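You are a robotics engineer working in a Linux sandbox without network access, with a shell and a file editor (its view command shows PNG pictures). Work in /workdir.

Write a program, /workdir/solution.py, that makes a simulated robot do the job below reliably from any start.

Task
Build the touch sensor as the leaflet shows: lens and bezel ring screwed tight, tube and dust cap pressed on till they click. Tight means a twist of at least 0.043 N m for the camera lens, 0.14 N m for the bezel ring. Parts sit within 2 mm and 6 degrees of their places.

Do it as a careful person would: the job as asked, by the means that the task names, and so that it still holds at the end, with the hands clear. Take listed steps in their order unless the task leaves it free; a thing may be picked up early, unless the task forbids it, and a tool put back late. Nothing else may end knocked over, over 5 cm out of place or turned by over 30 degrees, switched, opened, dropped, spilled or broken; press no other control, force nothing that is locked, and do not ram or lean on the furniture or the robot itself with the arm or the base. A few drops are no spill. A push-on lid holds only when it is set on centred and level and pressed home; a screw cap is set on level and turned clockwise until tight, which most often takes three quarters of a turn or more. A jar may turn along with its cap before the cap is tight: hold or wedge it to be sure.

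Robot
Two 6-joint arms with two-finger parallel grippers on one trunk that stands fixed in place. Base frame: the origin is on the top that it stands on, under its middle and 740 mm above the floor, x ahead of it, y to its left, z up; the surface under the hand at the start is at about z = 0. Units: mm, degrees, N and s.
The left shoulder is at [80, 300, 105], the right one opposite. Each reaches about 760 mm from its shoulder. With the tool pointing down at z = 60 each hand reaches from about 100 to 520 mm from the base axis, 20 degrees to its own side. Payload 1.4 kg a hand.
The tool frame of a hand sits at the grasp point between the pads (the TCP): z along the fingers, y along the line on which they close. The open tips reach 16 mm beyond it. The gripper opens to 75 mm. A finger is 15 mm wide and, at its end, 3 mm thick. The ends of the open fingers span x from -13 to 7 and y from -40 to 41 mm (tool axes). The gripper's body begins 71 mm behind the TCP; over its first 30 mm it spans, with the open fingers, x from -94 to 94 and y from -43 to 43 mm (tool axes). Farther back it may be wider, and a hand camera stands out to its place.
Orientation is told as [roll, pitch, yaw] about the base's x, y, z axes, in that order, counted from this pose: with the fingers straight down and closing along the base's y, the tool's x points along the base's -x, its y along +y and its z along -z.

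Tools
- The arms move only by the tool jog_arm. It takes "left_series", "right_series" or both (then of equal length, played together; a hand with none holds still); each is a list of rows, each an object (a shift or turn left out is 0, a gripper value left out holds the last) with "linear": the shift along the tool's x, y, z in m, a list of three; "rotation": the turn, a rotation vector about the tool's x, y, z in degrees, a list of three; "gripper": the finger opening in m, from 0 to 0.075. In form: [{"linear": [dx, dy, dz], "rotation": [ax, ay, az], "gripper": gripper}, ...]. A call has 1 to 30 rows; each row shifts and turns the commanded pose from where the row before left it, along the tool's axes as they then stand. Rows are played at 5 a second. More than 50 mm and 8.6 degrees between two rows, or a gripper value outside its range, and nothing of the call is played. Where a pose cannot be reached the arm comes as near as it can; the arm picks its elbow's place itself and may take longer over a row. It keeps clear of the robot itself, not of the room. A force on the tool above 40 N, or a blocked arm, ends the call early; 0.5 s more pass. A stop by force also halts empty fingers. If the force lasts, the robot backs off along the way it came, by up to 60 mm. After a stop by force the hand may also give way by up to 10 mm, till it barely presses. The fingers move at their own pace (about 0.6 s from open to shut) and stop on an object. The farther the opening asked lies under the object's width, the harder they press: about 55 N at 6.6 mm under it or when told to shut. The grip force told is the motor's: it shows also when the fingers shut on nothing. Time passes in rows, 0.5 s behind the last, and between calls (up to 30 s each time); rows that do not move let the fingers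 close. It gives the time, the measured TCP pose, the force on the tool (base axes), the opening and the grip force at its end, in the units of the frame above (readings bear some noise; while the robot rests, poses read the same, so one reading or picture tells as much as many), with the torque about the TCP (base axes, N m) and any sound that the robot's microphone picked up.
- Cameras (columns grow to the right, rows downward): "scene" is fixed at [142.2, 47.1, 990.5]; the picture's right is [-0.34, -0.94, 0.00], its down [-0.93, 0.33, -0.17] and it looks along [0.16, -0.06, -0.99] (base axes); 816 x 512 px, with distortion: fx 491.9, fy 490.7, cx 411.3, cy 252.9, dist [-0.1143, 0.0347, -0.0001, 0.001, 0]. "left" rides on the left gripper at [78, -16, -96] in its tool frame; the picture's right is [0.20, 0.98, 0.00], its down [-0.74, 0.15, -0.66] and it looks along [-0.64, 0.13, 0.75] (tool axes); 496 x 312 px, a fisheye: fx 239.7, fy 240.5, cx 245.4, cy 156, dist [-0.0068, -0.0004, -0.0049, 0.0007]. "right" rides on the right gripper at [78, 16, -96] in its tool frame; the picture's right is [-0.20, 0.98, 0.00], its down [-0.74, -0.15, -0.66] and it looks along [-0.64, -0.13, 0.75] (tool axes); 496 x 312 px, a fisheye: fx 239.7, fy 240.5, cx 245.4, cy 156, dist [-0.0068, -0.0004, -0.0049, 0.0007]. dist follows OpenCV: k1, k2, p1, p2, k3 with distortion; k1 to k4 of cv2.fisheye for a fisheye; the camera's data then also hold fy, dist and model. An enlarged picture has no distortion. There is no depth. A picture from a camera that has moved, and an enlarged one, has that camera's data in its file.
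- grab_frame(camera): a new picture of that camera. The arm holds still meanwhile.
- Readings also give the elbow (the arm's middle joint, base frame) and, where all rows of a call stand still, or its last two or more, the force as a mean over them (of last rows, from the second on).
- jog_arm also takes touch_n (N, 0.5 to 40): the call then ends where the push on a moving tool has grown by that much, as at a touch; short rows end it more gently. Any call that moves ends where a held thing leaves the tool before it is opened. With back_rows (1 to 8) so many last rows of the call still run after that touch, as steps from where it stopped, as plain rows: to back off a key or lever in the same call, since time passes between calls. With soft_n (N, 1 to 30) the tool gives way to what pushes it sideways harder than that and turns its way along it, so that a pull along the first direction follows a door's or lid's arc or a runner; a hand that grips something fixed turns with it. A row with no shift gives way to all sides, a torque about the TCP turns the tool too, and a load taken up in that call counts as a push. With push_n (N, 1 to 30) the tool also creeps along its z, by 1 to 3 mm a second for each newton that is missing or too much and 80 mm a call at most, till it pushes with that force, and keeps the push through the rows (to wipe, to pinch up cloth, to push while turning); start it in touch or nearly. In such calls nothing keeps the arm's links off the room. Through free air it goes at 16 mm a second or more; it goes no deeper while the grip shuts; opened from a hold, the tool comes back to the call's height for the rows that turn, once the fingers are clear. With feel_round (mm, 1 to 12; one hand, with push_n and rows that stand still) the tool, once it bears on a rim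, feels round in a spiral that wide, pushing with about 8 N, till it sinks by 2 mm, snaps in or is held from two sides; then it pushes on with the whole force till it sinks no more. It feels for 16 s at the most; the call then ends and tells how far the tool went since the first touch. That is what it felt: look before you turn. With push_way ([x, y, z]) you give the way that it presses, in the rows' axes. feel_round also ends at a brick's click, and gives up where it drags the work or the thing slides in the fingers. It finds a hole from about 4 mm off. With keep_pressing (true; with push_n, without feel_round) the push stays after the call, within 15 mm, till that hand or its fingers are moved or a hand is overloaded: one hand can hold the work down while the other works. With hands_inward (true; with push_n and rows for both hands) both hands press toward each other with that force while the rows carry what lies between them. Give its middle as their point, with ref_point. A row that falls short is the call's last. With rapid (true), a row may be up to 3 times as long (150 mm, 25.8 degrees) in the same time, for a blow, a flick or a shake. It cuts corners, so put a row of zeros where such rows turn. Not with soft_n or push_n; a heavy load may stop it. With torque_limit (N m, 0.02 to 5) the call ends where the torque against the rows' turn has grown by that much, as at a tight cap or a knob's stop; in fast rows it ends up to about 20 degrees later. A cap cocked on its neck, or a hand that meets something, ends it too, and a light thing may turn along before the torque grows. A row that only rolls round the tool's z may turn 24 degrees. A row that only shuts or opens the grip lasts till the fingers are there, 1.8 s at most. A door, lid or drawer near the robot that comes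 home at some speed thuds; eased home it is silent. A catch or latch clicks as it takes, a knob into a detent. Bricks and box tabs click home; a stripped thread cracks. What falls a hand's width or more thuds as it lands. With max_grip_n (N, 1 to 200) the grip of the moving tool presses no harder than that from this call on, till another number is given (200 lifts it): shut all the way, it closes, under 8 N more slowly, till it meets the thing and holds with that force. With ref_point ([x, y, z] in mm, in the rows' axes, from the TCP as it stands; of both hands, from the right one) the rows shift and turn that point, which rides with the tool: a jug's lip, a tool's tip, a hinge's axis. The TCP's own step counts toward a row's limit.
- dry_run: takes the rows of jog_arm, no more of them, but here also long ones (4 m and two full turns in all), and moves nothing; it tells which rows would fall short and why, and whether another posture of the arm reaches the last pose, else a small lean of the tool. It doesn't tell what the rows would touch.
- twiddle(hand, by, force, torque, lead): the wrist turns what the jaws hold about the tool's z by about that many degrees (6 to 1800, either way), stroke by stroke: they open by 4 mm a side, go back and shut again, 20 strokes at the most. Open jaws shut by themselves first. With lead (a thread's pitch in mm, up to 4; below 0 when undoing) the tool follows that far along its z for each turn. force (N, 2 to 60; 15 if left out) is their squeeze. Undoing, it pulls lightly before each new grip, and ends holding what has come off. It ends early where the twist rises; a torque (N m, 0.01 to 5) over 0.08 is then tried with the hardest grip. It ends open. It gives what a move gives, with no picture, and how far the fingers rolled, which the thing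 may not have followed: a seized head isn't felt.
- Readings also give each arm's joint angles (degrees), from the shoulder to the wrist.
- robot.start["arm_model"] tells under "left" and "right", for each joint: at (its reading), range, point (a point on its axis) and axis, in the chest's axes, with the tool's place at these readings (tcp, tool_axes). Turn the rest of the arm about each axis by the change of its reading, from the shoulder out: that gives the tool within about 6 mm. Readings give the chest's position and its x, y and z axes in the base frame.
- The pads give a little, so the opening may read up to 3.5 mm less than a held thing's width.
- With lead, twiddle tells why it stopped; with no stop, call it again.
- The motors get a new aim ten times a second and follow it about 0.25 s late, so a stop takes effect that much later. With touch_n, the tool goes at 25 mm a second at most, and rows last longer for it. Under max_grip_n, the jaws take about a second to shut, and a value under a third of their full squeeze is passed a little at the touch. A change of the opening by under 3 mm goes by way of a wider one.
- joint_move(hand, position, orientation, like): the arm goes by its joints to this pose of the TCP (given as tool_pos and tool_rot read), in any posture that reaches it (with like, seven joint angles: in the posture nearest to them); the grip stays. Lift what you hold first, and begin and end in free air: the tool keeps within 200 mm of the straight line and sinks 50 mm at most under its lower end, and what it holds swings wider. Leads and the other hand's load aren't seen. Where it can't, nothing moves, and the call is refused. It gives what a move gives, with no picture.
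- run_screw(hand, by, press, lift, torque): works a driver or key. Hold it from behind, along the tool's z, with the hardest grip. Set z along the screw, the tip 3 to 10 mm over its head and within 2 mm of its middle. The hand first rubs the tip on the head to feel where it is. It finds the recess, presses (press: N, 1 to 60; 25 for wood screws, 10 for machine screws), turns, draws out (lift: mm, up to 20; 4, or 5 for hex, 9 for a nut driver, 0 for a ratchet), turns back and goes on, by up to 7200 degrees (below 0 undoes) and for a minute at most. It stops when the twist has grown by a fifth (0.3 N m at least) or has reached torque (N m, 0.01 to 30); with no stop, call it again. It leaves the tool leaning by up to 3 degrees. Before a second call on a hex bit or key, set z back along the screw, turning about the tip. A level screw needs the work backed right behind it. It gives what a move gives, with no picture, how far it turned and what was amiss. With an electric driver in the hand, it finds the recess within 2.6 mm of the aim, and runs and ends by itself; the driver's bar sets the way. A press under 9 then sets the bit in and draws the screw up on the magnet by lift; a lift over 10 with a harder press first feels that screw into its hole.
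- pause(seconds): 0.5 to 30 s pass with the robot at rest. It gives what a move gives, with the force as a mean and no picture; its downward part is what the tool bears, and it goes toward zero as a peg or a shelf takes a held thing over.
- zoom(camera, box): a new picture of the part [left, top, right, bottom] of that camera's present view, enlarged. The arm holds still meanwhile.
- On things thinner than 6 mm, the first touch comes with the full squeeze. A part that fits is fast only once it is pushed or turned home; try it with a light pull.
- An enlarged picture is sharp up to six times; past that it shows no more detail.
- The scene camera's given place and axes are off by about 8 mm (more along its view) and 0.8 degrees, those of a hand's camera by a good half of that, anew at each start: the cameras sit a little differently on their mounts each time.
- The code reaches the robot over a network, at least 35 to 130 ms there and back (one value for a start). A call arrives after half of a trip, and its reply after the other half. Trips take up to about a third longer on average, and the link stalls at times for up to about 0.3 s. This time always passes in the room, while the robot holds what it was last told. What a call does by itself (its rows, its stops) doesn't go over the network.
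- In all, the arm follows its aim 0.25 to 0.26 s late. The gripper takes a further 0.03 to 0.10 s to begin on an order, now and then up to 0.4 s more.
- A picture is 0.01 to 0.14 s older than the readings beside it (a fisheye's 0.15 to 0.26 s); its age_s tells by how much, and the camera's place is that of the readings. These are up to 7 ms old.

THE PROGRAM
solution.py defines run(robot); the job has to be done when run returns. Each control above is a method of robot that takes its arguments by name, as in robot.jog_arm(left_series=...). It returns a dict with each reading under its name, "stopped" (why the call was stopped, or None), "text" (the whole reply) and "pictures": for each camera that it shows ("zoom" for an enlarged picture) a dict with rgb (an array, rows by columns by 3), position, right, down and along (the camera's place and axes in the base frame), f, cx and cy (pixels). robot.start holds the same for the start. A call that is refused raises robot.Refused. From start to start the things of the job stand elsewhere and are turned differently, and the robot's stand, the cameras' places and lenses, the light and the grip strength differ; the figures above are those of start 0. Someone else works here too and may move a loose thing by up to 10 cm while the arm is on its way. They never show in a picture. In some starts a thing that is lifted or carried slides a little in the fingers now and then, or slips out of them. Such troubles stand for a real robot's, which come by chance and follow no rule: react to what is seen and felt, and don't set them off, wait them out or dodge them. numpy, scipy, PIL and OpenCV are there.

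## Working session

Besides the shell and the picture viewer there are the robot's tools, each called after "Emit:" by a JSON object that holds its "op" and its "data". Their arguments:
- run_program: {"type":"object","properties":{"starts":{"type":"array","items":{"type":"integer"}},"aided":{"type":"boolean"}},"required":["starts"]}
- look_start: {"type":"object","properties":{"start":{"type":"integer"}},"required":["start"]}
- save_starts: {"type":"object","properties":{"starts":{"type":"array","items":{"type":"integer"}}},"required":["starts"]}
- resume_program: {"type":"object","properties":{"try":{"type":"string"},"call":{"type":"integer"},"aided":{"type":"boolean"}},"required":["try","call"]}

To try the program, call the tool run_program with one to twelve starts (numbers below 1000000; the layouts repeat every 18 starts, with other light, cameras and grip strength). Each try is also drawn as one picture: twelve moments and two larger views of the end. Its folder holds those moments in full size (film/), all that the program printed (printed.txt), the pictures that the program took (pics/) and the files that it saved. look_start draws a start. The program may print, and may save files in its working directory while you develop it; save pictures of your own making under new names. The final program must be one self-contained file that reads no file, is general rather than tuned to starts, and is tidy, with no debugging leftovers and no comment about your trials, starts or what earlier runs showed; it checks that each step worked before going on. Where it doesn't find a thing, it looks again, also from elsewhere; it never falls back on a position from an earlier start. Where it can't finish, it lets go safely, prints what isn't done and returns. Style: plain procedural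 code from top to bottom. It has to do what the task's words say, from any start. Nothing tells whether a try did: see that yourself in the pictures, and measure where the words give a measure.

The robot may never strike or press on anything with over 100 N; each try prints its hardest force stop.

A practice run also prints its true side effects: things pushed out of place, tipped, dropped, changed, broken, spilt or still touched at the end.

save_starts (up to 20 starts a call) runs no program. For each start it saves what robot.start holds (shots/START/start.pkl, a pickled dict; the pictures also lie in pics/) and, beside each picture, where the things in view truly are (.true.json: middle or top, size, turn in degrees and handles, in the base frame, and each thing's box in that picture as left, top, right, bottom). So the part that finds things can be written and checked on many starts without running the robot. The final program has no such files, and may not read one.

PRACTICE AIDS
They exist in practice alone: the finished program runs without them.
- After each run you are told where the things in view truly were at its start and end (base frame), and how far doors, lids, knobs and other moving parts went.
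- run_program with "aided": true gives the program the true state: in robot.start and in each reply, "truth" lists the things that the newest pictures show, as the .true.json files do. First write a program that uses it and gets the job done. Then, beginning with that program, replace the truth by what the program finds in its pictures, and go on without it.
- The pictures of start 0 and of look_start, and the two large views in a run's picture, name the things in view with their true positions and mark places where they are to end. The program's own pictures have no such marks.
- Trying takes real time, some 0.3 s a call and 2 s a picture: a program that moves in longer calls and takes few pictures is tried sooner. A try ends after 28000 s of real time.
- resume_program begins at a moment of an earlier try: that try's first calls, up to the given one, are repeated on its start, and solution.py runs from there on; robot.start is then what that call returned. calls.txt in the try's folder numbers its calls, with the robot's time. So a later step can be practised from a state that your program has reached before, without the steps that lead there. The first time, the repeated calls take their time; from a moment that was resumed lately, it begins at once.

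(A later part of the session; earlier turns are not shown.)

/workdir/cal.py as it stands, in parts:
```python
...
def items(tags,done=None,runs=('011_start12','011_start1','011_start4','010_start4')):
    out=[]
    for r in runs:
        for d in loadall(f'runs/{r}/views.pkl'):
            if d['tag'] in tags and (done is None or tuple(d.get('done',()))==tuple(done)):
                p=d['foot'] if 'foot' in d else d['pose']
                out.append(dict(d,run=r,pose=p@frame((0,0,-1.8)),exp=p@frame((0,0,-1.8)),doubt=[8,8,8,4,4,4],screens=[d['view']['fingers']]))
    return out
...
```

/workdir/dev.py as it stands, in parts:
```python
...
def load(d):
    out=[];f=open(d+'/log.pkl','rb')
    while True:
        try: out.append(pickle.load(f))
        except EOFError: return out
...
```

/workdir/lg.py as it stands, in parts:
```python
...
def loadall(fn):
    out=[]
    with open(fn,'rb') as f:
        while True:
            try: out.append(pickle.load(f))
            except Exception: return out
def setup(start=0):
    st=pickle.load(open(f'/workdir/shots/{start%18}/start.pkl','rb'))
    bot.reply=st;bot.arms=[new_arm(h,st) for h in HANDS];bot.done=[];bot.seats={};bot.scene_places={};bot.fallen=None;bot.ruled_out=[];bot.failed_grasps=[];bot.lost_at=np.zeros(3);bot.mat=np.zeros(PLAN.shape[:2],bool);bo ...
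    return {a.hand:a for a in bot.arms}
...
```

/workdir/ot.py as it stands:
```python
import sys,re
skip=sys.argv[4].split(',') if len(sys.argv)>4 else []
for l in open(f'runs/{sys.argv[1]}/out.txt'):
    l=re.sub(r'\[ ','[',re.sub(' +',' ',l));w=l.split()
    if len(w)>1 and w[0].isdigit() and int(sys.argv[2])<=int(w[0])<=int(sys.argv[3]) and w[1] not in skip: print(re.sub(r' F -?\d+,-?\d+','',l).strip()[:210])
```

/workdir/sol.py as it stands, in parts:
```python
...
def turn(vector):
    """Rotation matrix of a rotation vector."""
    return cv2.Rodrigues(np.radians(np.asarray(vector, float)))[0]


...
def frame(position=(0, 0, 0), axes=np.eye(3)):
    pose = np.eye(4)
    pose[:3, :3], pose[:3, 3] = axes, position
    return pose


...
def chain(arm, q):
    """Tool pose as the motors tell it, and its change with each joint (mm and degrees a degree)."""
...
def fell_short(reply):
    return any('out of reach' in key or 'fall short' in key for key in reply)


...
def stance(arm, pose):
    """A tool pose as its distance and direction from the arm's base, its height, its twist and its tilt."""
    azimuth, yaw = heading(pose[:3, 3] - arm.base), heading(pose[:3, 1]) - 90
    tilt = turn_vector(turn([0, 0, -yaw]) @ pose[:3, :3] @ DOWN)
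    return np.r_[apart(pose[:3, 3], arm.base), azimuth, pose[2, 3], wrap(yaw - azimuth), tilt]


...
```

```bash
cd /workdir; cat > g4.py <<'E'
from lg import *
import glob
TN={'foot':'sensor foot','board':'camera board','ring':'light ring','disc':'acrylic disc','dome':'gel dome','lens':'camera lens','tube':'sensor tube','bezel':'bezel ring','cap':'dust cap'}
O={}
for r in sorted(glob.glob('runs/01[5-8]_start*/views.pkl')):
    for d in loadall(r):
        if d['tag'].startswith('inspect') and d['part'] in d['tag']:
            off=d['foot'][:3,:3]@d['args'][2];s=d['pose'][:3,3]-d['view']['pose'][:3,3];s/=np.linalg.norm(s)
            al=off@s;ac=np.linalg.norm(off-al*s);p=d['truth'][TN[d['part']]]
            O.setdefault(d['part'],[]).append(f"{r[5:8]}/{r[14:-10]}#{d['n']} z{p['foot_top_z'][0]:.0f}t{p['tilt']}: dz{off[2]:.1f} al{al:.1f} ac{ac:.1f} t{d['args'][3]:.1f} a{d['args'][4]:.2f}" if abs(off[2])>1.4 or ac>1.2 or d['args'][3]>2.5 or d['args'][4]<.45 or p['tilt']>1 else None)
for k,v in O.items():
    print(k,len(v));print('  '+'\n  '.join(x for x in v if x))
E
python3 g4.py
```

```text
board 23
  016/12#23 z22t0: dz0.6 al-0.5 ac0.4 t0.4 a0.42
  018/7#28 z22t0: dz2.8 al-2.9 ac0.2 t1.7 a0.63
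  018/7#30 z22t0: dz2.8 al-3.1 ac0.3 t0.3 a0.45
lens 76
  015/4#34 z34t0: dz3.1 al-2.8 ac1.5 t0.5 a0.56
  015/6#38 z34t0: dz2.9 al-2.5 ac1.4 t0.7 a0.56
  016/1#40 z34t0: dz3.2 al-2.8 ac1.6 t0.5 a0.58
  016/1#47 z34t0: dz2.7 al-2.4 ac1.3 t1.1 a0.52
  016/1#54 z34t0: dz2.4 al-2.2 ac1.1 t1.6 a0.50
  016/1#61 z34t0: dz1.5 al-1.3 ac0.7 t0.7 a0.44
  016/1#68 z34t0: dz2.0 al-1.8 ac0.9 t1.5 a0.50
  016/1#75 z34t0: dz2.0 al-1.8 ac0.9 t1.5 a0.50
  016/1#82 z34t0: dz2.4 al-2.1 ac1.0 t1.4 a0.52
  016/1#89 z34t0: dz2.2 al-2.0 ac0.9 t1.5 a0.50
  016/10#30 z34t0: dz2.6 al-2.2 ac1.2 t0.4 a0.56
  016/10#37 z34t0: dz3.4 al-2.9 ac1.7 t0.7 a0.56
  016/10#44 z34t0: dz3.1 al-2.7 ac1.5 t0.5 a0.55
  016/10#51 z34t0: dz3.2 al-2.7 ac1.6 t0.5 a0.55
  016/10#58 z34t0: dz3.2 al-2.8 ac1.6 t0.5 a0.56
  016/10#65 z34t0: dz3.3 al-2.9 ac1.6 t0.7 a0.55
  016/10#72 z34t0: dz3.2 al-2.8 ac1.6 t0.5 a0.55
  016/10#79 z34t0: dz3.1 al-2.7 ac1.5 t0.7 a0.56
  016/12#34 z34t0: dz2.9 al-2.6 ac1.3 t0.5 a0.58
  016/12#41 z34t0: dz5.0 al-4.5 ac2.3 t0.7 a0.50
  016/12#48 z34t0: dz4.9 al-4.4 ac2.2 t0.8 a0.51
  016/12#55 z34t0: dz4.6 al-4.1 ac2.1 t0.5 a0.51
  016/12#62 z34t0: dz3.3 al-2.9 ac1.5 t0.3 a0.55
  016/12#69 z34t0: dz4.7 al-4.2 ac2.1 t0.7 a0.52
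  016/12#76 z34t0: dz4.7 al-4.2 ac2.1 t0.1 a0.51
  016/12#83 z34t0: dz5.1 al-4.6 ac2.3 t0.6 a0.51
  016/15#36 z34t0: dz2.5 al-2.2 ac1.2 t0.3 a0.54
  016/15#43 z34t0: dz3.1 al-2.8 ac1.4 t1.4 a0.54
  016/15#50 z34t0: dz3.1 al-2.7 ac1.4 t1.4 a0.55
  016/15#57 z34t0: dz3.1 al-2.7 ac1.4 t1.7 a0.54
  016/15#64 z34t0: dz3.2 al-2.8 ac1.5 t1.3 a0.53
  016/15#71 z34t0: dz2.8 al-2.5 ac1.3 t1.3 a0.53
  016/15#78 z34t0: dz3.1 al-2.7 ac1.4 t1.4 a0.54
  016/6#37 z34t0: dz2.7 al-2.4 ac1.3 t0.7 a0.55
  016/6#44 z34t0: dz2.8 al-2.5 ac1.3 t0.7 a0.55
  016/6#51 z34t0: dz2.7 al-2.4 ac1.3 t0.6 a0.55
  016/6#58 z34t0: dz2.8 al-2.4 ac1.3 t0.5 a0.55
  016/6#65 z34t0: dz2.7 al-2.4 ac1.2 t0.6 a0.55
  016/6#72 z34t0: dz2.8 al-2.5 ac1.3 t0.7 a0.54
  016/6#79 z34t0: dz2.8 al-2.5 ac1.3 t0.7 a0.54
  016/8#30 z34t0: dz2.6 al-2.3 ac1.2 t0.2 a0.56
  016/8#37 z34t0: dz3.0 al-2.6 ac1.4 t0.2 a0.55
  016/8#44 z34t0: dz3.0 al-2.7 ac1.4 t0.1 a0.55
  016/8#51 z34t0: dz3.0 al-2.6 ac1.4 t0.1 a0.55
  016/8#58 z34t0: dz3.0 al-2.7 ac1.4 t0.1 a0.55
  016/8#65 z34t0: dz2.9 al-2.6 ac1.3 t0.0 a0.55
  016/8#72 z34t0: dz3.0 al-2.7 ac1.4 t0.2 a0.55
  016/8#79 z34t0: dz3.0 al-2.6 ac1.4 t0.1 a0.55
  016/9#50 z34t0: dz2.4 al-2.1 ac1.1 t0.3 a0.57
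  016/9#57 z34t0: dz3.0 al-2.6 ac1.4 t0.3 a0.55
  016/9#64 z34t0: dz2.8 al-2.4 ac1.3 t0.4 a0.56
  016/9#71 z34t0: dz2.6 al-2.3 ac1.2 t0.4 a0.57
  016/9#78 z34t0: dz2.5 al-2.3 ac1.2 t0.3 a0.55
  016/9#85 z34t0: dz2.7 al-2.4 ac1.2 t0.3 a0.55
  016/9#92 z34t0: dz2.7 al-2.4 ac1.2 t0.3 a0.55
  016/9#99 z34t0: dz3.1 al-2.8 ac1.4 t0.3 a0.56
  017/1#36 z34t0: dz2.9 al-2.5 ac1.4 t0.2 a0.58
  017/10#34 z34t0: dz2.4 al-2.1 ac1.1 t0.4 a0.55
  017/6#30 z34t0: dz2.7 al-2.4 ac1.2 t0.8 a0.55
  017/8#30 z34t0: dz2.6 al-2.3 ac1.2 t0.1 a0.58
  017/9#40 z34t0: dz2.6 al-2.4 ac1.2 t0.2 a0.58
tube 7
  015/6#63 z12t0: dz-1.4 al1.3 ac0.5 t1.0 a0.38
  017/6#54 z12t0: dz-0.8 al0.7 ac0.3 t0.7 a0.38
  017/8#54 z12t0: dz1.0 al-0.9 ac0.4 t0.8 a0.34
ring 13
  015/6#74 z55t0: dz1.4 al-1.2 ac0.7 t1.4 a0.41
  018/14#68 z55t0: dz-1.5 al1.1 ac1.2 t0.3 a0.60
disc 13
  017/1#82 z64t0: dz-0.1 al0.1 ac0.0 t0.6 a0.41
dome 13
  
bezel 24
  015/4#109 z57t0: dz4.7 al-4.3 ac2.0 t1.4 a0.47
  015/6#125 z57t0: dz4.4 al-3.9 ac2.1 t0.6 a0.61
  017/1#110 z57t0: dz2.3 al-2.1 ac1.0 t1.8 a0.48
  017/1#121 z53t0: dz-1.6 al1.5 ac0.7 t1.7 a0.50
  017/10#111 z57t0: dz1.7 al-1.5 ac0.8 t1.3 a0.25
  017/10#124 z57t0: dz2.3 al-2.1 ac0.9 t0.7 a0.48
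  017/10#135 z53t0: dz-1.3 al1.2 ac0.6 t1.0 a0.18
  017/6#104 z57t0: dz8.8 al-8.4 ac2.4 t0.7 a0.20
  017/6#117 z57t0: dz1.6 al-1.5 ac0.6 t1.6 a0.45
  017/6#128 z53t0: dz-1.3 al1.1 ac0.6 t0.3 a0.18
  017/8#103 z57t0: dz1.2 al-1.1 ac0.5 t1.4 a0.25
  017/8#116 z57t0: dz0.6 al-0.5 ac0.3 t1.1 a0.21
  017/8#129 z57t0: dz1.0 al-0.9 ac0.5 t0.6 a0.24
  017/8#142 z57t0: dz0.8 al-0.7 ac0.3 t2.4 a0.37
  017/8#153 z53t0: dz-1.2 al1.0 ac0.5 t0.9 a0.18
  017/9#115 z57t0: dz2.1 al-1.9 ac0.8 t1.5 a0.49
  017/9#126 z53t0: dz-0.0 al0.0 ac0.0 t1.2 a0.23
  018/11#116 z57t0: dz9.3 al-8.3 ac4.7 t1.4 a0.27
  018/13#114 z57t0: dz-1.4 al0.7 ac1.7 t0.4 a0.61
cap 1
  017/1#132 z79t0: dz-1.5 al1.3 ac0.8 t0.9 a0.51
```

```bash
cd /workdir; python3 sm.py 018 | cut -c1-220 | grep -A14 -E "start(7|16|17) " | head -70; python3 - <<'E'
from lg import *
A=setup(0);print(A['left'].limits.T, A['left'].axes, A['left'].points)
E
cat m1.py xr.py
```

```text
018_start16 | board@102 
   *109 board: no hand can get to the board | 131,354 z0 y26 t0 F 268,55 y12
    
   *109 board: no hand can get to the board | 131,354 z0 y26 t0 F 268,55 y12
    
   *109 board: no hand can get to the board | 131,354 z0 y26 t0 F 268,55 y12
    
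   *109 board: no hand can get to the board | 131,354 z0 y26 t0 F 268,55 y12
    
   *109 board: no hand can get to the board | 131,354 z0 y26 t0 F 268,55 y12
    
   *109 board: no hand can get to the board | 131,354 z0 y26 t0 F 268,55 y12
    
   *109 board: no hand can get to the board | 131,354 z0 y26 t0 F 268,55 y12
    
--
018_start17 | board@105 
   *105 board: no hand can get to the board | 159,-286 z0 y102 t0 F 236,-153 y-80
    
   *128 board: no hand can get to the board | 159,-286 z0 y102 t0 F 236,-153 y-80
    
   *150 board: no hand can get to the board | 159,-286 z0 y102 t0 F 236,-153 y-80
    
   *172 board: no hand can get to the board | 159,-286 z0 y102 t0 F 236,-153 y-80
    
   *195 board: no hand can get to the board | 159,-286 z0 y102 t0 F 236,-153 y-80
    
   *218 board: no hand can get to the board | 159,-286 z0 y102 t0 F 236,-153 y-80
    
   *240 board: no hand can get to the board | 159,-286 z0 y102 t0 F 236,-153 y-80
    
--
018_start7 | board@25 
   *45 board: a move fell short | 208,-312 z0 y-152 t0 F 228,92 y178
    
   *90 board: the fingers do not get round the board | 208,-312 z0 y-152 t0 F 228,92 y178
    g2p3s10 [2.8 0.63] [2.9 0.45] 
   *183 board: the board does not sit right | rel 1.0,0.0 z22 y179 t0 F 228,92 y178
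    g2p1s4 [-0.4 0.67] | lens@262 g2p1s5 [-0.9 0.55] turn57:0.06/0.20 | tube@512 <moved tube@520> 
   *521 tube: the tube is not where it was | -27,-161 z0 y79 t0 F 228,92 y178
    
   *587 tube: no hand can get to the tube | -27,-161 z0 y79 t0 F 228,92 y178
    
   *587 tube: no hand can get to the tube | -27,-161 z0 y79 t0 F 228,92 y178
    
   *587 tube: no hand can get to the tube | -27,-161 z0 y79 t0 F 228,92 y178
    
[[-148.  -88.    2.  -88.    2. -118.]
 [ 173.  118.  175.   88.  178.  118.]] [[ 0.    0.   -1.  ]
 [ 0.01  1.    0.  ]
 [ 0.01  1.    0.  ]
 [ 0.01  1.    0.  ]
 [ 1.   -0.01 -0.  ]
 [ 0.    0.01  1.  ]] [[ 59.9 299.8  64.1]
 [ 79.9 299.6 105. ]
 [190.9 298.5 344.5]
 [442.7 296.  360.2]
 [482.  295.6 286.1]
 [442.4 295.6 250.9]]
import pickle,re,numpy as np,glob
rs=np.arange(200,59,-6);M={}
for k in range(9):
    for az,z,tw,lean,roll,ok,t in pickle.load(open(f'runs/019_start{k}/map.pkl','rb')):
        m=re.search(r'fall short: row ([\d, ]+)',t);bad=set(int(x)-2 for x in m.group(1).replace(',',' ').split()) if m else set()
        good=[o and i not in bad for i,o in enumerate(ok)]
        # innermost of the first run of good
        i0=good.index(True) if True in good else None
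        if i0 is None: M[az,z,tw,lean,roll]=(999,' ');continue
        i=i0
        while i+1<len(good) and good[i+1]: i+=1
        M[az,z,tw,lean,roll]=(rs[i],'j' if i+1<len(ok) and not ok[i+1] else ' ')
pickle.dump(M,open('rmin.pkl','wb'))
if __name__=='__main__':
  for az in (0,30):
    print('az',az,'cols twist -120..120 for z=22 | z=50 | z=85')
    for lean in (-42,-28,-14,0,14,28,42):
        print(f'{lean:4d}',' | '.join(' '.join(f'{M[az,z,tw,lean,0][0]:3d}{M[az,z,tw,lean,0][1]}' for tw in range(-120,121,30)) for z in(22,50,85)))
  print('by az, z=22, lean 0 | -14| -28')
  for az in range(-120,121,30): print(f'{az:4d}',' | '.join(' '.join(f'{M[az,22,tw,l,0][0]:3d}{M[az,22,tw,l,0][1]}' for tw in range(-120,121,30)) for l in(0,-14,-28)))
  print('roll az0 z22')
  for roll in(-15,15):
    for lean in (-28,-14,0,14,28): print(roll,lean,[int(M[0,22,tw,lean,roll][0]) for tw in(-120,-90,-60,60,90,120)])
import numpy as np,re,pickle,itertools
def run(G,robot,k,st):
    globals().update({k:v for k,v in G.items() if k not in('run',)})
    bot.robot, bot.reply, bot.sounds = robot, robot.start, ''
    bot.arms = [new_arm(hand, robot.start) for hand in HANDS]
    bot.places, bot.scene_places, bot.seats, bot.done = {}, {}, {}, []
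    bot.mat, bot.fallen, bot.lost_at = np.ones(PLAN.shape[:2], bool), None, np.zeros(3)
    for arm in bot.arms: regain_step(arm);park(arm)
    arm=bot.arms[0];out=[]
    for az in [[-120],[-90],[-60],[-30],[0],[30],[60],[90],[120],[-140],[15],[45]][k]:
      travel(arm,pose_at(arm,260,float(np.clip(az,-40,60)),150))
      for z,tw,lean,roll in itertools.product((22,50,85,120),range(-120,121,30),(-42,-28,-14,0,14,28,42),(0,-15,15)):
        if roll and abs(tw)<60: continue
        R=turn([0,0,az+tw])@turn([roll,0,0])@turn([0,-lean,0])@DOWN
        rs=np.r_[np.arange(200,59,-6)]
        poses=[pose_at(arm,200,az,150,tw)]+[frame((*(arm.base+r*along(az))[:2],z),R) for r in rs]
        ok=[allowed(arm,solve(arm,p),3.6) for p in poses[1:]]
        ps=[chain(arm,arm.aim)[0]]+poses;rows=[]
        for a,b in zip(ps,ps[1:]):
            s=inverse(a)@b;rows.append({'linear':(s[:3,3]/1000).tolist(),'rotation':turn_vector(s[:3,:3]).tolist()})
        try: t=robot.dry_run(left_series=rows)['text']
        except robot.Refused as e: t='REF'+str(e)
        out.append((az,z,tw,lean,roll,ok,t))
    pickle.dump(out,open('map.pkl','wb'))
```

```bash
cd /workdir; python3 m1.py; grep -l "out of reach" runs/01[5-8]*/out.txt; grep -h -B6 -m1 "a pose is out of reach" runs/01[5-8]*/out.txt | cut -c1-230; cat lay.py | head -20; python3 - <<'E'
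import json,numpy as np,glob
for s in range(18):
    T=json.load(open(glob.glob(f'/workdir/shots/{s}/pics/*scene.true.json')[0]))
    T=T if isinstance(T,list) else T.get('things',T)
    o=[]
    for t in T:
        c=np.array(t['centre'][:2])
        for b in (300,-300):
            d=c-(60,b)
            if np.hypot(*d)<175: o.append(f"{t['name']} r{np.hypot(*d):.0f} az{np.degrees(np.arctan2(d[1],d[0]))*np.sign(b):.0f}{'L' if b>0 else 'R'}")
        if np.hypot(*c)<170 or c[0]<60: o.append(f"[{t['name']} {c}]")
    print(s,o)
E
```

```text
az 0 cols twist -120..120 for z=22 | z=50 | z=85
 -42 140  110   98   86   80   62   80  104  134  | 158  116   92   86   80   74   86  116  152  | 146  122   98  999  999  999  104  116  152 
 -28 158  116  104  110  104   74   80  122  152  | 152  122   92   98   98   68   92  122  152  | 152  122  104   86   86   86  104  116  152 
 -14 146  122  104  140  134   80   98  128  146  | 152  128  110  122  122   68  104  128  152  | 146  116  104   98   98   80  104  116  146 
   0 152  128  122  158  164   98  116  128  152  | 152  128  122  146  152   86  122  134  152  | 140  116  110  110  116   86  110  122  140 
  14 999  128  128  176  194  122  128  134  999  | 999  134  134  164  182   98  128  134  999  | 999  122  122  140  158   92  116  122  999 
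  28 999  134  134  170  999  116  134  134  999  | 999  128  140  182  999  122  140  128  999  | 999  122j 128  158  200   98  122  122j 999 
  42 999  999  128  182  999  170  134  999  999  | 999  999  146  170  999  128  146  999  999  | 999  999  134  188  999  116  134  999  999 
az 30 cols twist -120..120 for z=22 | z=50 | z=85
 -42 128  104   98   92   80   98  116  140  176  | 140  116   92   86   92   98  104  140  188  | 146  122   98  999  999  999  104  116  152 
 -28 128  116  104  110  104   98  116  140  188  | 152  122   92   98   98   98  104  134  182  | 152  122  104   86   86   86  104  116  152 
 -14 146  122  104  140  134  104  110  134  182  | 152  128  110  122  122   98  110  128  152  | 146  116  104   98   98   86  104  116  146 
   0 152  128  116  158  164  110  122  134  152  | 152  128  122  146  152   98  122  134  152  | 140  122  110  110  122   86  116  122  140 
  14 999  134  128  176  194  122  128  134  999  | 999  134  134  164  182   98  128  134  999  | 999  122  122  140  164   92  116  122  999 
  28 999  134  134  170  999  122  134  134  999  | 999  134  140  182  999  122  140  128  999  | 999  122j 128  158  200   98  128  122j 999 
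  42 999  999  152  999  999  134  134  999  999  | 999  999  146  170  999  128  146  999  999  | 999  999  134  194  999  116  134  999  999 
by az, z=22, lean 0 | -14| -28
-120 999  146  116  999  999  999  152  158  176  | 999  140  104  999  999  999  999  158  999  | 999  134  104  999  999  999  999  164  999 
 -90 182  170  999  158  164  128  158  170  188  | 188  170  999  999  999  128  152  170  188  | 194  999  999  999  999  122  152  170  194 
 -60 176  158  152  158  164   98  116  152  152  | 999  158  152  140  134   92  104  140  158  | 999  176  146  128  110   86   80  134  158 
 -30 152  134  116  158  164  104  116  128  152  | 188  140  116  140  134   86  104  128  146  | 188  146  116  110  104   74   74  122  134 
   0 152  128  122  158  164   98  116  128  152  | 146  122  104  140  134   80   98  128  146  | 158  116  104  110  104   74   80  122  152 
  30 152  128  116  158  164  110  122  134  152  | 146  122  104  140  134  104  110  134  182  | 128  116  104  110  104   98  116  140  188 
  60 152  146  122  158  164  134  152  158  176  | 152  134  104  140  134  128  146  158  999  | 152  134  104  110  104  128  146  158  999 
  90 182  164  158  158  164  128  158  164  182  | 188  164  146  140  134  122  152  170  188  | 194  164  146  116  104  122  146  164  194 
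 120 176  158  152  158  164  104  116  146  152  | 999  158  146  140  134   86  122j 188j 200j | 999  158  146  128  104   86  170j 999  999 
roll az0 z22
-15 -28 [152, 110, 80, 92, 122, 140]
-15 -14 [134, 110, 98, 98, 134, 152]
-15 0 [134, 116, 110, 122, 140, 152]
-15 14 [128, 116, 116, 134, 146, 999]
-15 28 [999, 110, 122, 140, 146, 999]
15 -28 [146, 116, 140, 80, 110, 146]
15 -14 [158, 122, 140, 98, 110, 134]
15 0 [158, 134, 128, 104, 116, 134]
15 14 [999, 140, 128, 116, 116, 122]
15 28 [999, 146, 134, 122, 110, 999]
runs/017_start9/out.txt
runs/018_start10/out.txt
runs/018_start5/out.txt
runs/018_start7/out.txt
667 held disc [-0.  -1.7  0.1  0.  -0.2  0. ] 0.60 #68 | 290,244 z18 y112 t0 F 209,67 y-171
679 NOTE jog_arm ['the left forearm leant on something, up to 12 N']  | 317,421 z67 y-123 t78 F 209,67 y-171
680 NOTE joint_move ['the left forearm leant on something, up to 11 N']  | 317,421 z67 y-123 t78 F 209,67 y-171
680 PRINT drop at tilt 75.45  | 317,421 z67 y-123 t78 F 209,67 y-171
680 NOTE jog_arm ['the left forearm leant on something, up to 6 N']  | 327,388 z0 y-72 t0 F 209,67 y-171
683 PRINT landed  | 327,388 z0 y-72 t0 F 209,67 y-171
684 PRINT disc a pose is out of reach  | 327,388 z0 y-72 t0 F 209,67 y-171
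import json,pickle,numpy as np
from PIL import Image
for s in range(18):
    t=json.load(open(f'shots/{s}/pics/000_scene.true.json'))['things']
    print(s, ' | '.join(f"{x['name'].split()[-1] if 'tote' not in x['name'] else 'tote'} {int(x['centre'][0])},{int(x['centre'][1])},{int(x['centre'][2])} y{int(x['yaw'])}"+(f" T{x['tilt']}" if x['tilt'] else '') for x in t if 'tote' not in x['name']))
for s in range(18):
    t=json.load(open(f'shots/{s}/pics/000_scene.true.json'))['things']
    st=pickle.load(open(f'shots/{s}/start.pkl','rb'))
    print(s,[x['size'] for x in t][:10]==[x['size'] for x in json.load(open(f'shots/0/pics/000_scene.true.json'))['things']][:10], st['pictures']['scene']['position'], st['left_tool_pos'], st['right_tool_pos'],[x['centre'] for x in t if 'tote' in x['name']])
W=Image.new('RGB',(3*620,3*400))
for k in range(2):
    for i in range(9):
        W.paste(Image.open(f'shots/{9*k+i}/pics/000_scene.png').crop((100,50,720,450)),((i%3)*620,(i//3)*400))
    W.save(f'pics/lay{k}.png')
0 ['[camera lens [112. 124.]]']
1 ['lens holder r152 az-17L']
2 ['[light ring [ 80. 119.]]']
3 ['light ring r131 az-55L', '[sensor tube [169.  10.]]', 'dust cap r142 az-52R']
4 ['[sensor foot [137.  86.]]', '[acrylic disc [136. -52.]]']
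5 ['camera board r151 az-21L', '[gel dome [129.  -6.]]', '[bezel ring [  94. -110.]]']
6 ['light ring r153 az-50L']
7 ['camera board r148 az5R', 'gel dome r136 az-88L', '[camera lens [94. 95.]]', '[sensor tube [  8. -99.]]', 'bezel ring r142 az-134L', '[bezel ring [-39. 198.]]']
8 ['[sensor foot [159.  16.]]', 'sensor tube r105 az-36L']
9 ['camera board r131 az-53L', 'acrylic disc r148 az-29R']
10 ['[gel dome [149. -66.]]']
11 []
12 ['[sensor foot [124.  81.]]', '[bezel ring [150. -57.]]']
13 ['camera lens r156 az-44R']
14 ['[acrylic disc [132. -97.]]', 'bezel ring r144 az2R']
15 ['[sensor tube [126.  25.]]', 'dust cap r152 az-20R']
16 ['camera board r89 az37L', '[gel dome [156. -36.]]', 'camera lens r131 az13L', 'dust cap r165 az-40R']
17 ['light ring r134 az-35L', 'gel dome r159 az52R', '[camera lens [160.  -2.]]', 'sensor tube r151 az-104R', '[sensor tube [  23. -154.]]']
```

```bash
cd /workdir; python3 - <<'E'
import pickle,collections,re
from lg import *
c=collections.Counter();ex={}
for k in (0,1,4):
    for az,z,tw,lean,roll,ok,t in pickle.load(open(f'runs/019_start{k}/map.pkl','rb')):
        key=re.sub(r'[-\d., ]+',' ',t)[:400];c[key]+=1;ex[key]=(az,z,tw,lean,t)
for k,n in c.most_common(7): print(n,ex[k]);print()
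seen=set()
for r in ('018_start7','018_start17'):
  for control,k,rep,aim in loadall(f'runs/{r}/log.pkl'):
    if fell_short(rep):
        key=(control,tuple(x for x in rep if not x.startswith(('left_','right_','chest','truth'))))
        if key not in seen: seen.add(key);print(control,{a:b for a,b in rep.items() if a in key[1]})
E
```

```text
1284 (0, 120, 120, 0, "left hand would fall short: row 15, 16, 17, 18, 19, 20, 21, 22, 23, 24, 25 (row 15: the arm would meet the robot's body; short by 8.0 mm and 0.0 degrees; no clear posture reaches the last pose from here)")

452 (0, 120, 120, 42, 'left hand would fall short: row 2, 3, 4, 5, 6, 7, 8, 9, 10, 11, 12, 13, 14, 15, 16, 17, 18, 19, 20, 21, 22, 23, 24, 25 (row 2: joint 4 at its end (1 is at the shoulder); short by 23.0 mm and 37.0 degrees; no clear posture reaches the last pose from here)')

26 (0, 85, 0, 14, "left hand would fall short: row 10, 11, 12, 13, 14, 15, 16, 17, 18, 19, 20, 21, 22, 23, 24, 25 (row 10: the arm would meet the robot's body; short by 8.0 mm and 0.0 degrees; no clear posture reaches the last pose from here; it does with the tool turned by [10.0, 11.0, 3.0] degrees about the base axes)")

1 (0, 22, 30, -42, 'every row is in reach')

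1 (0, 50, 0, -42, 'left hand would fall short: row 2, 3, 23, 24, 25 (row 2: joint 4 at its end (1 is at the shoulder); short by 10.0 mm and 5.0 degrees; no clear posture reaches the last pose from here; it does with the tool turned by [8.0, 11.0, -7.0] degrees about the base axes)')

jog_arm {'stopped': None, 't': 45.1, 'right hand out of reach, approached as far as the arm can': "row 2 (row 2: the arm would meet the robot's body; short by 5.0 mm and 0.0 degrees)", "right joints allow a turn about the tool's z of": [0.0, -90.0]}
dry_run {'stopped': None, 'right hand would fall short': "row 6, 7 (row 6: the arm would meet the robot's body; short by 24.0 mm and 0.0 degrees; no clear posture reaches the last pose from here; it does with the tool turned by [4.0, 14.0, 2.0] degrees about the base axes)"}
```

```bash
cd /workdir; python3 - <<'E'
import pickle,collections,re,glob
from lg import *
c=collections.Counter();ex={}
for r in glob.glob('runs/01[78]_start*/log.pkl'):
  for control,k,rep,aim in loadall(r):
    if control=='dry_run' and fell_short(rep):
        t=[b for a,b in rep.items() if 'short' in a][0];n=len(list(k.values())[0])
        rows=[int(x) for x in re.findall(r'\d+',t.split('(')[0])]
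        key=(n in rows,re.sub(r'[-\d., ]+',' ',t.split('(',1)[1])[:300]);c[key]+=1;ex[key]=(r[5:16],n,t)
for k,n in c.most_common(14): print(n,k[0],ex[k]);print()
E
```

```text
832 True ('018_start17', 21, "row 17, 18, 19, 20, 21 (row 17: the arm would meet the robot's body; short by 10.0 mm and 0.0 degrees; no clear posture reaches the last pose from here)")

203 True ('018_start14', 21, "row 20, 21 (row 20: the arm would meet the robot's body; short by 14.0 mm and 0.0 degrees; no clear posture reaches the last pose from here; it does with the tool turned by [-11.0, 10.0, 0.0] degrees about the base axes)")

2 True ('018_start5/', 23, "row 6, 7, 8, 9, 10, 11, 12, 13, 14, 15, 16, 17, 18, 22, 23 (row 6: the arm would meet the robot's body; short by 0.0 mm and 5.0 degrees; another posture of the arm reaches the last pose)")
```

```bash
cd /workdir; python3 - <<'E'
from lg import *
A=setup(7);n=0
for control,k,rep,aim in loadall('runs/018_start7/log.pkl'):
    if 't' in rep: t=rep['t']
    if control=='dry_run' and 521<t<600:
        h=list(k)[0].split('_')[0];arm=A[h];P=chain(arm,aim[h])[0];S=[]
        for r in list(k.values())[0]:
            P=P@frame(np.array(r['linear'])*1000,turn(r['rotation']));S.append(stance(arm,P))
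        txt=[b for a,b in rep.items() if 'short' in a];n+=1
        if txt:
            rows=[int(x) for x in re.findall(r'\d+',txt[0].split('(')[0])] if (re:=__import__('re')) else 0
            if n<90 and n%3==0: print(t,h,len(S),'first bad',S[rows[0]-1][:4].round(),'last',S[-1].round(),rows[0],rows[-1],len(rows),txt[0][-75:])
        else: print(t,h,'ok',S[-1].round())
print(n)
E
python3 - <<'E'
import pickle,numpy as np
M=pickle.load(open('/workdir/rmin.pkl','rb'))
for z in (22,50,85,120):
  print('z',z)
  for az in (-120,-90,-60): print(f'{az:4d}',' | '.join(' '.join(f'{M[az,z,tw,l,0][0]:3d}{M[az,z,tw,l,0][1]}' for tw in range(-120,121,30)) for l in(0,-14,14)))
E
```

```text
528.5 left ok [224.  70. 151.   0.   0.   2.   0.]
537.7 left ok [464. -99.  68. 112.   2.   1.   0.]
577.6 left ok [224.  70. 151.   0.   0.   2.   0.]
587.3 right 27 first bad [ 96. 115. 121.  61.] last [ 87. 119.  32.  62.  -0.   0.  -0.] 23 27 5  13.0 mm and 7.0 degrees; no clear posture reaches the last pose from here)
587.3 right 27 first bad [ 98. 113. 122.  62.] last [ 85. 118.  32.  64.  -0. -13.   0.] 23 27 5 y 8.0 mm and 3.0 degrees; no clear posture reaches the last pose from here)
587.3 right 27 first bad [ 94. 118. 121.  62.] last [ 87. 119.  32.  62.  -0.   0.  -0.] 24 27 4  14.0 mm and 5.0 degrees; no clear posture reaches the last pose from here)
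587.3 right 27 first bad [186.  98. 121.  55.] last [ 87. 119.  32.  62.  -0.   0.  -0.] 20 27 7  14.0 mm and 3.0 degrees; no clear posture reaches the last pose from here)
587.3 right 27 first bad [ 94. 113. 122.  62.] last [ 85. 118.  32.  64.  -0. -13.   0.] 23 27 5  14.0 mm and 8.0 degrees; no clear posture reaches the last pose from here)
587.3 right 27 first bad [100. 115. 121.  61.] last [ 87. 119.  32.  62.  -0.   0.  -0.] 23 27 5 y 7.0 mm and 3.0 degrees; no clear posture reaches the last pose from here)
587.3 right 27 first bad [102. 113. 122.  62.] last [ 85. 118.  32.  64.  -0. -13.   0.] 23 27 5 y 4.0 mm and 1.0 degrees; no clear posture reaches the last pose from here)
587.3 right 27 first bad [ 93. 116. 122.  63.] last [ 85. 118.  32.  64.  -0. -13.   0.] 24 27 4  12.0 mm and 3.0 degrees; no clear posture reaches the last pose from here)
587.3 right 27 first bad [ 96. 115. 121.  61.] last [ 87. 119.  32.  62.  -0.   0.  -0.] 23 27 5  13.0 mm and 7.0 degrees; no clear posture reaches the last pose from here)
587.3 right 27 first bad [ 98. 113. 122.  62.] last [ 85. 118.  32.  64.  -0. -13.   0.] 23 27 5 y 8.0 mm and 3.0 degrees; no clear posture reaches the last pose from here)
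587.3 right 27 first bad [ 94. 118. 121.  62.] last [ 87. 119.  32.  62.  -0.   0.  -0.] 24 27 4  14.0 mm and 5.0 degrees; no clear posture reaches the last pose from here)
587.3 right 27 first bad [186.  98. 121.  55.] last [ 87. 119.  32.  62.  -0.   0.  -0.] 20 27 7  14.0 mm and 3.0 degrees; no clear posture reaches the last pose from here)
587.3 right 27 first bad [ 94. 113. 122.  62.] last [ 85. 118.  32.  64.  -0. -13.   0.] 23 27 5  14.0 mm and 8.0 degrees; no clear posture reaches the last pose from here)
587.3 right 27 first bad [100. 115. 121.  61.] last [ 87. 119.  32.  62.  -0.   0.  -0.] 23 27 5 y 7.0 mm and 3.0 degrees; no clear posture reaches the last pose from here)
587.3 right 27 first bad [102. 113. 122.  62.] last [ 85. 118.  32.  64.  -0. -13.   0.] 23 27 5 y 4.0 mm and 1.0 degrees; no clear posture reaches the last pose from here)
587.3 right 27 first bad [ 93. 116. 122.  63.] last [ 85. 118.  32.  64.  -0. -13.   0.] 24 27 4  12.0 mm and 3.0 degrees; no clear posture reaches the last pose from here)
587.3 right 27 first bad [ 96. 115. 121.  61.] last [ 87. 119.  32.  62.  -0.   0.  -0.] 23 27 5  13.0 mm and 7.0 degrees; no clear posture reaches the last pose from here)
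587.3 right 27 first bad [ 98. 113. 122.  62.] last [ 85. 118.  32.  64.  -0. -13.   0.] 23 27 5 y 8.0 mm and 3.0 degrees; no clear posture reaches the last pose from here)
587.3 right 27 first bad [ 94. 118. 121.  62.] last [ 87. 119.  32.  62.  -0.   0.  -0.] 24 27 4  14.0 mm and 5.0 degrees; no clear posture reaches the last pose from here)
587.3 right 27 first bad [186.  98. 121.  55.] last [ 87. 119.  32.  62.  -0.   0.  -0.] 20 27 7  14.0 mm and 3.0 degrees; no clear posture reaches the last pose from here)
587.3 right 27 first bad [ 94. 113. 122.  62.] last [ 85. 118.  32.  64.  -0. -13.   0.] 23 27 5  14.0 mm and 8.0 degrees; no clear posture reaches the last pose from here)
587.3 right 27 first bad [100. 115. 121.  61.] last [ 87. 119.  32.  62.  -0.   0.  -0.] 23 27 5 y 7.0 mm and 3.0 degrees; no clear posture reaches the last pose from here)
587.3 right 27 first bad [102. 113. 122.  62.] last [ 85. 118.  32.  64.  -0. -13.   0.] 23 27 5 y 4.0 mm and 1.0 degrees; no clear posture reaches the last pose from here)
587.3 right 27 first bad [ 93. 116. 122.  63.] last [ 85. 118.  32.  64.  -0. -13.   0.] 24 27 4  12.0 mm and 3.0 degrees; no clear posture reaches the last pose from here)
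587.3 right 27 first bad [ 96. 115. 121.  61.] last [ 87. 119.  32.  62.  -0.   0.  -0.] 23 27 5  13.0 mm and 7.0 degrees; no clear posture reaches the last pose from here)
587.3 right 27 first bad [ 98. 113. 122.  62.] last [ 85. 118.  32.  64.  -0. -13.   0.] 23 27 5 y 8.0 mm and 3.0 degrees; no clear posture reaches the last pose from here)
587.3 right 27 first bad [ 94. 118. 121.  62.] last [ 87. 119.  32.  62.  -0.   0.  -0.] 24 27 4  14.0 mm and 5.0 degrees; no clear posture reaches the last pose from here)
587.3 right 27 first bad [186.  98. 121.  55.] last [ 87. 119.  32.  62.  -0.   0.  -0.] 20 27 7  14.0 mm and 3.0 degrees; no clear posture reaches the last pose from here)
107
z 22
-120 999  146  116  999  999  999  152  158  176  | 999  140  104  999  999  999  999  158  999  | 999  152  128  999  999  999  158  158  999 
 -90 182  170  999  158  164  128  158  170  188  | 188  170  999  999  999  128  152  170  188  | 999  170  164  176  194  140  170  170  999 
 -60 176  158  152  158  164   98  116  152  152  | 999  158  152  140  134   92  104  140  158  | 999  158  158  176  194  122  128  158  999 
z 50
-120 999  140  122  999  999  999  140  146  152  | 999  140  110  999  999  999  140  152  152  | 999  140  134  164  999  999  140  146  999 
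 -90 164  158  152  146  152  128  152  158  164  | 170  158  999  999  122  134  152  158  170  | 999  158  152  164  182  134  152  158  999 
 -60 152  146  146  146  152   92  122  140  152  | 158  152  146  134  122   98  110  140  152  | 999  146  146  164  182   98  128  140  999 
z 85
-120 999  116  110  110  116   86  110  122  134  | 999  116  104   98  999   80  104  116  146  | 999  122  122  140  158   86  116  122  999 
 -90 140  116  110  110  116   86  110  122  134  | 146  116  999  170   98   80  104  116  146  | 999  122  116  140  164   92  116  122  999 
 -60 140  116  110  110  116   86  110  122  140  | 146  116  104   98   98   80  110  116  146  | 999  122  116  140  158   92  116  122  999 
z 120
-120 999  116j 104   86j  80j  86j 110  116j 140j | 999  128j 128j 999  999  999  128j 128j 134j | 999  134j 104   80  104   80  104  134j 999 
 -90 140j 116j 104   86j  80j  86j 104  116j 140j | 134j 128j 999  134j 152j 134j 128j 128j 134j | 999  134j 104   80  104   80  104  134j 999 
 -60 140j 116j 104   86j  80j  86j 104  116j 140j | 134j 128j 128j 134j 152j 134j 128j 128j 134j | 999  134j 104   80  104   80  104  134j 999 
```

```bash
cd /workdir; python3 ot.py 018_start7 510 600 | cut -c1-200 | head -40; python3 -c "
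from PIL import Image
a=Image.open('shots/7/pics/000_scene.png');a.resize((1224,768),Image.LANCZOS).save('pics/m.png')"
```

```text
512 ===== tube | 8,-99 z0 y69 t0 y178
512 foot spot [226.7 84.4] 1 [208. 40.] 3.32 106.30 | 8,-99 z0 y69 t0 y178
515 grasp tube left cost 2.43 twist 0.00 lean 0 True | 8,-99 z0 y69 t0 y178
520 MOVED sensor tube [8.0, -99.0, 24.0] [-27.0, -161.0, 24.0] 0 | 8,-99 z0 y69 t0 y178
521 recognise tube 14 [-4.6 -12.2 5.1 0.3 -0.2 0. ] 0.12 #63 | -27,-161 z0 y79 t0 y178
521 candidate tube [152. -142.] 0.54 | -27,-161 z0 y79 t0 y178
521 recognise tube 14 [12.8 -6.7 -6. 1. 0.9 -0. ] 0.18 #64 | -27,-161 z0 y79 t0 y178
521 candidate tube [34. -178.] 0.39 | -27,-161 z0 y79 t0 y178
521 recognise tube 14 [-2. 10.3 11.2 -0.2 -0.1 -0. ] 0.14 #65 | -27,-161 z0 y79 t0 y178
521 candidate tube [-24. -136.] 0.31 | -27,-161 z0 y79 t0 y178
521 recognise tube 14 [-13.2 -16.5 1.7 0.7 -0.2 0. ] 0.17 #66 | -27,-161 z0 y79 t0 y178
521 candidate tube [34. -222.] 0.20 | -27,-161 z0 y79 t0 y178
521 recognise tube 14 [3.1 -8.9 2.4 0.4 0.2 0. ] 0.22 #67 | -27,-161 z0 y79 t0 y178
521 candidate tube [98. -220.] 0.19 | -27,-161 z0 y79 t0 y178
521 recognise tube 14 [-18.9 7.3 12.2 -0.8 -0.6 0. ] 0.16 #68 | -27,-161 z0 y79 t0 y178
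521 PRINT tube: the tube is not where it was | -27,-161 z0 y79 t0 y178
538 scene tube [-30. -180.] 0.97 False | -27,-161 z0 y79 t0 y178
538 recognise tube 12 [4.5 3.1 10.8 0.1 0.1 -0. ] 0.49 #69 | -27,-161 z0 y79 t0 y178
538 foot spot [226.7 84.4] 2 [196. 32.] 3.41 116.73 | -27,-161 z0 y79 t0 y178
538 grasp tube left cost 5.48 twist 112.00 lean 0 True | -27,-161 z0 y79 t0 y178
553 fallen tube [-16. -170. 0.] ['21:0.31', '44:0.32', '46:0.31', '48:0.29', '52:0.28', '74:0.23', '75:0.22', '119:0.19', '116:0.21', '136:0.25', '136:0.24', '165:0.30'] #70 | -27,-161 z0 y79 t0 y178
553 fallen tube [22. -234. 0.] ['16:0.13', '30:0.13', '40:0.16', '50:0.40', '56:0.19', '101:0.28', '101:0.25', '117:0.53', '106:0.25', '149:0.21', '140:0.17', '165:0.12'] #71 | -27,-161 z0 y79 t0 y178
587 NOTE dry_run ["right hand would fall short: row 24, 25, 26, 27 (row 24: the arm would meet the robot's body; short by 14.0 mm and 5.0 degrees; no clear posture reaches the last pose fro"] | -27,-1
587 NOTE dry_run ["right hand would fall short: row 23, 24, 25, 26, 27 (row 23: the arm would meet the robot's body; short by 7.0 mm and 3.0 degrees; no clear posture reaches the last pose "] | -27,-1
587 NOTE dry_run ["right hand would fall short: row 23, 24, 25, 26, 27 (row 23: the arm would meet the robot's body; short by 13.0 mm and 7.0 degrees; no clear posture reaches the last pose"] | -27,-1
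587 NOTE dry_run ["right hand would fall short: row 20, 21, 22, 24, 25, 26, 27 (row 20: the arm would meet the robot's body; short by 14.0 mm and 3.0 degrees; no clear posture reaches the l"] | -27,-1
587 grasp tube right cost 31.00 twist 78.41 lean 0.00 False | -27,-161 z0 y79 t0 y178
587 grasp tube right cost 31.41 twist 78.41 lean -28.00 False | -27,-161 z0 y79 t0 y178
587 NOTE dry_run ["right hand would fall short: row 23, 24, 25, 26, 27 (row 23: the arm would meet the robot's body; short by 4.0 mm and 1.0 degrees; no clear posture reaches the last pose "] | -27,-1
587 NOTE dry_run ["right hand would fall short: row 23, 24, 25, 26, 27 (row 23: the arm would meet the robot's body; short by 8.0 mm and 3.0 degrees; no clear posture reaches the last pose "] | -27,-1
587 NOTE dry_run ["right hand would fall short: row 23, 24, 25, 26, 27 (row 23: the arm would meet the robot's body; short by 14.0 mm and 8.0 degrees; no clear posture reaches the last pose"] | -27,-1
587 NOTE dry_run ["right hand would fall short: row 24, 25, 26, 27 (row 24: the arm would meet the robot's body; short by 12.0 mm and 3.0 degrees; no clear posture reaches the last pose fro"] | -27,-1
587 grasp tube right cost 31.81 twist 78.41 lean 14.00 False | -27,-161 z0 y79 t0 y178
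587 grasp tube right cost 32.39 twist 78.41 lean -14.00 False | -27,-161 z0 y79 t0 y178
587 grasp tube right cost 32.81 twist 78.41 lean -42.00 False | -27,-161 z0 y79 t0 y178
587 grasp tube right cost 33.07 twist 78.41 lean 28.00 False | -27,-161 z0 y79 t0 y178
587 grasp tube right cost 33.10 twist -101.59 lean 0.00 False | -27,-161 z0 y79 t0 y178
587 grasp tube right cost 33.87 twist -101.59 lean -14.00 False | -27,-161 z0 y79 t0 y178
587 grasp tube right cost 36.68 twist -101.59 lean -28.00 False | -27,-161 z0 y79 t0 y178
587 grasp tube right cost 39.95 twist -101.59 lean -42.00 False | -27,-161 z0 y79 t0 y178Traceback (most recent call last):
  File "/workdir/ot.py", line 5, in <module>
    if len(w)>1 and w[0].isdigit() and int(sys.argv[2])<=int(w[0])<=int(sys.argv[3]) and w[1] not in skip: print(re.sub(r' F -?\d+,-?\d+','',l).strip()[:210])
                                                                                                           ~~~~~^^^^^^^^^^^^^^^^^^^^^^^^^^^^^^^^^^^^^^^^^^^^^^
BrokenPipeError: [Errno 32] Broken pipe
```

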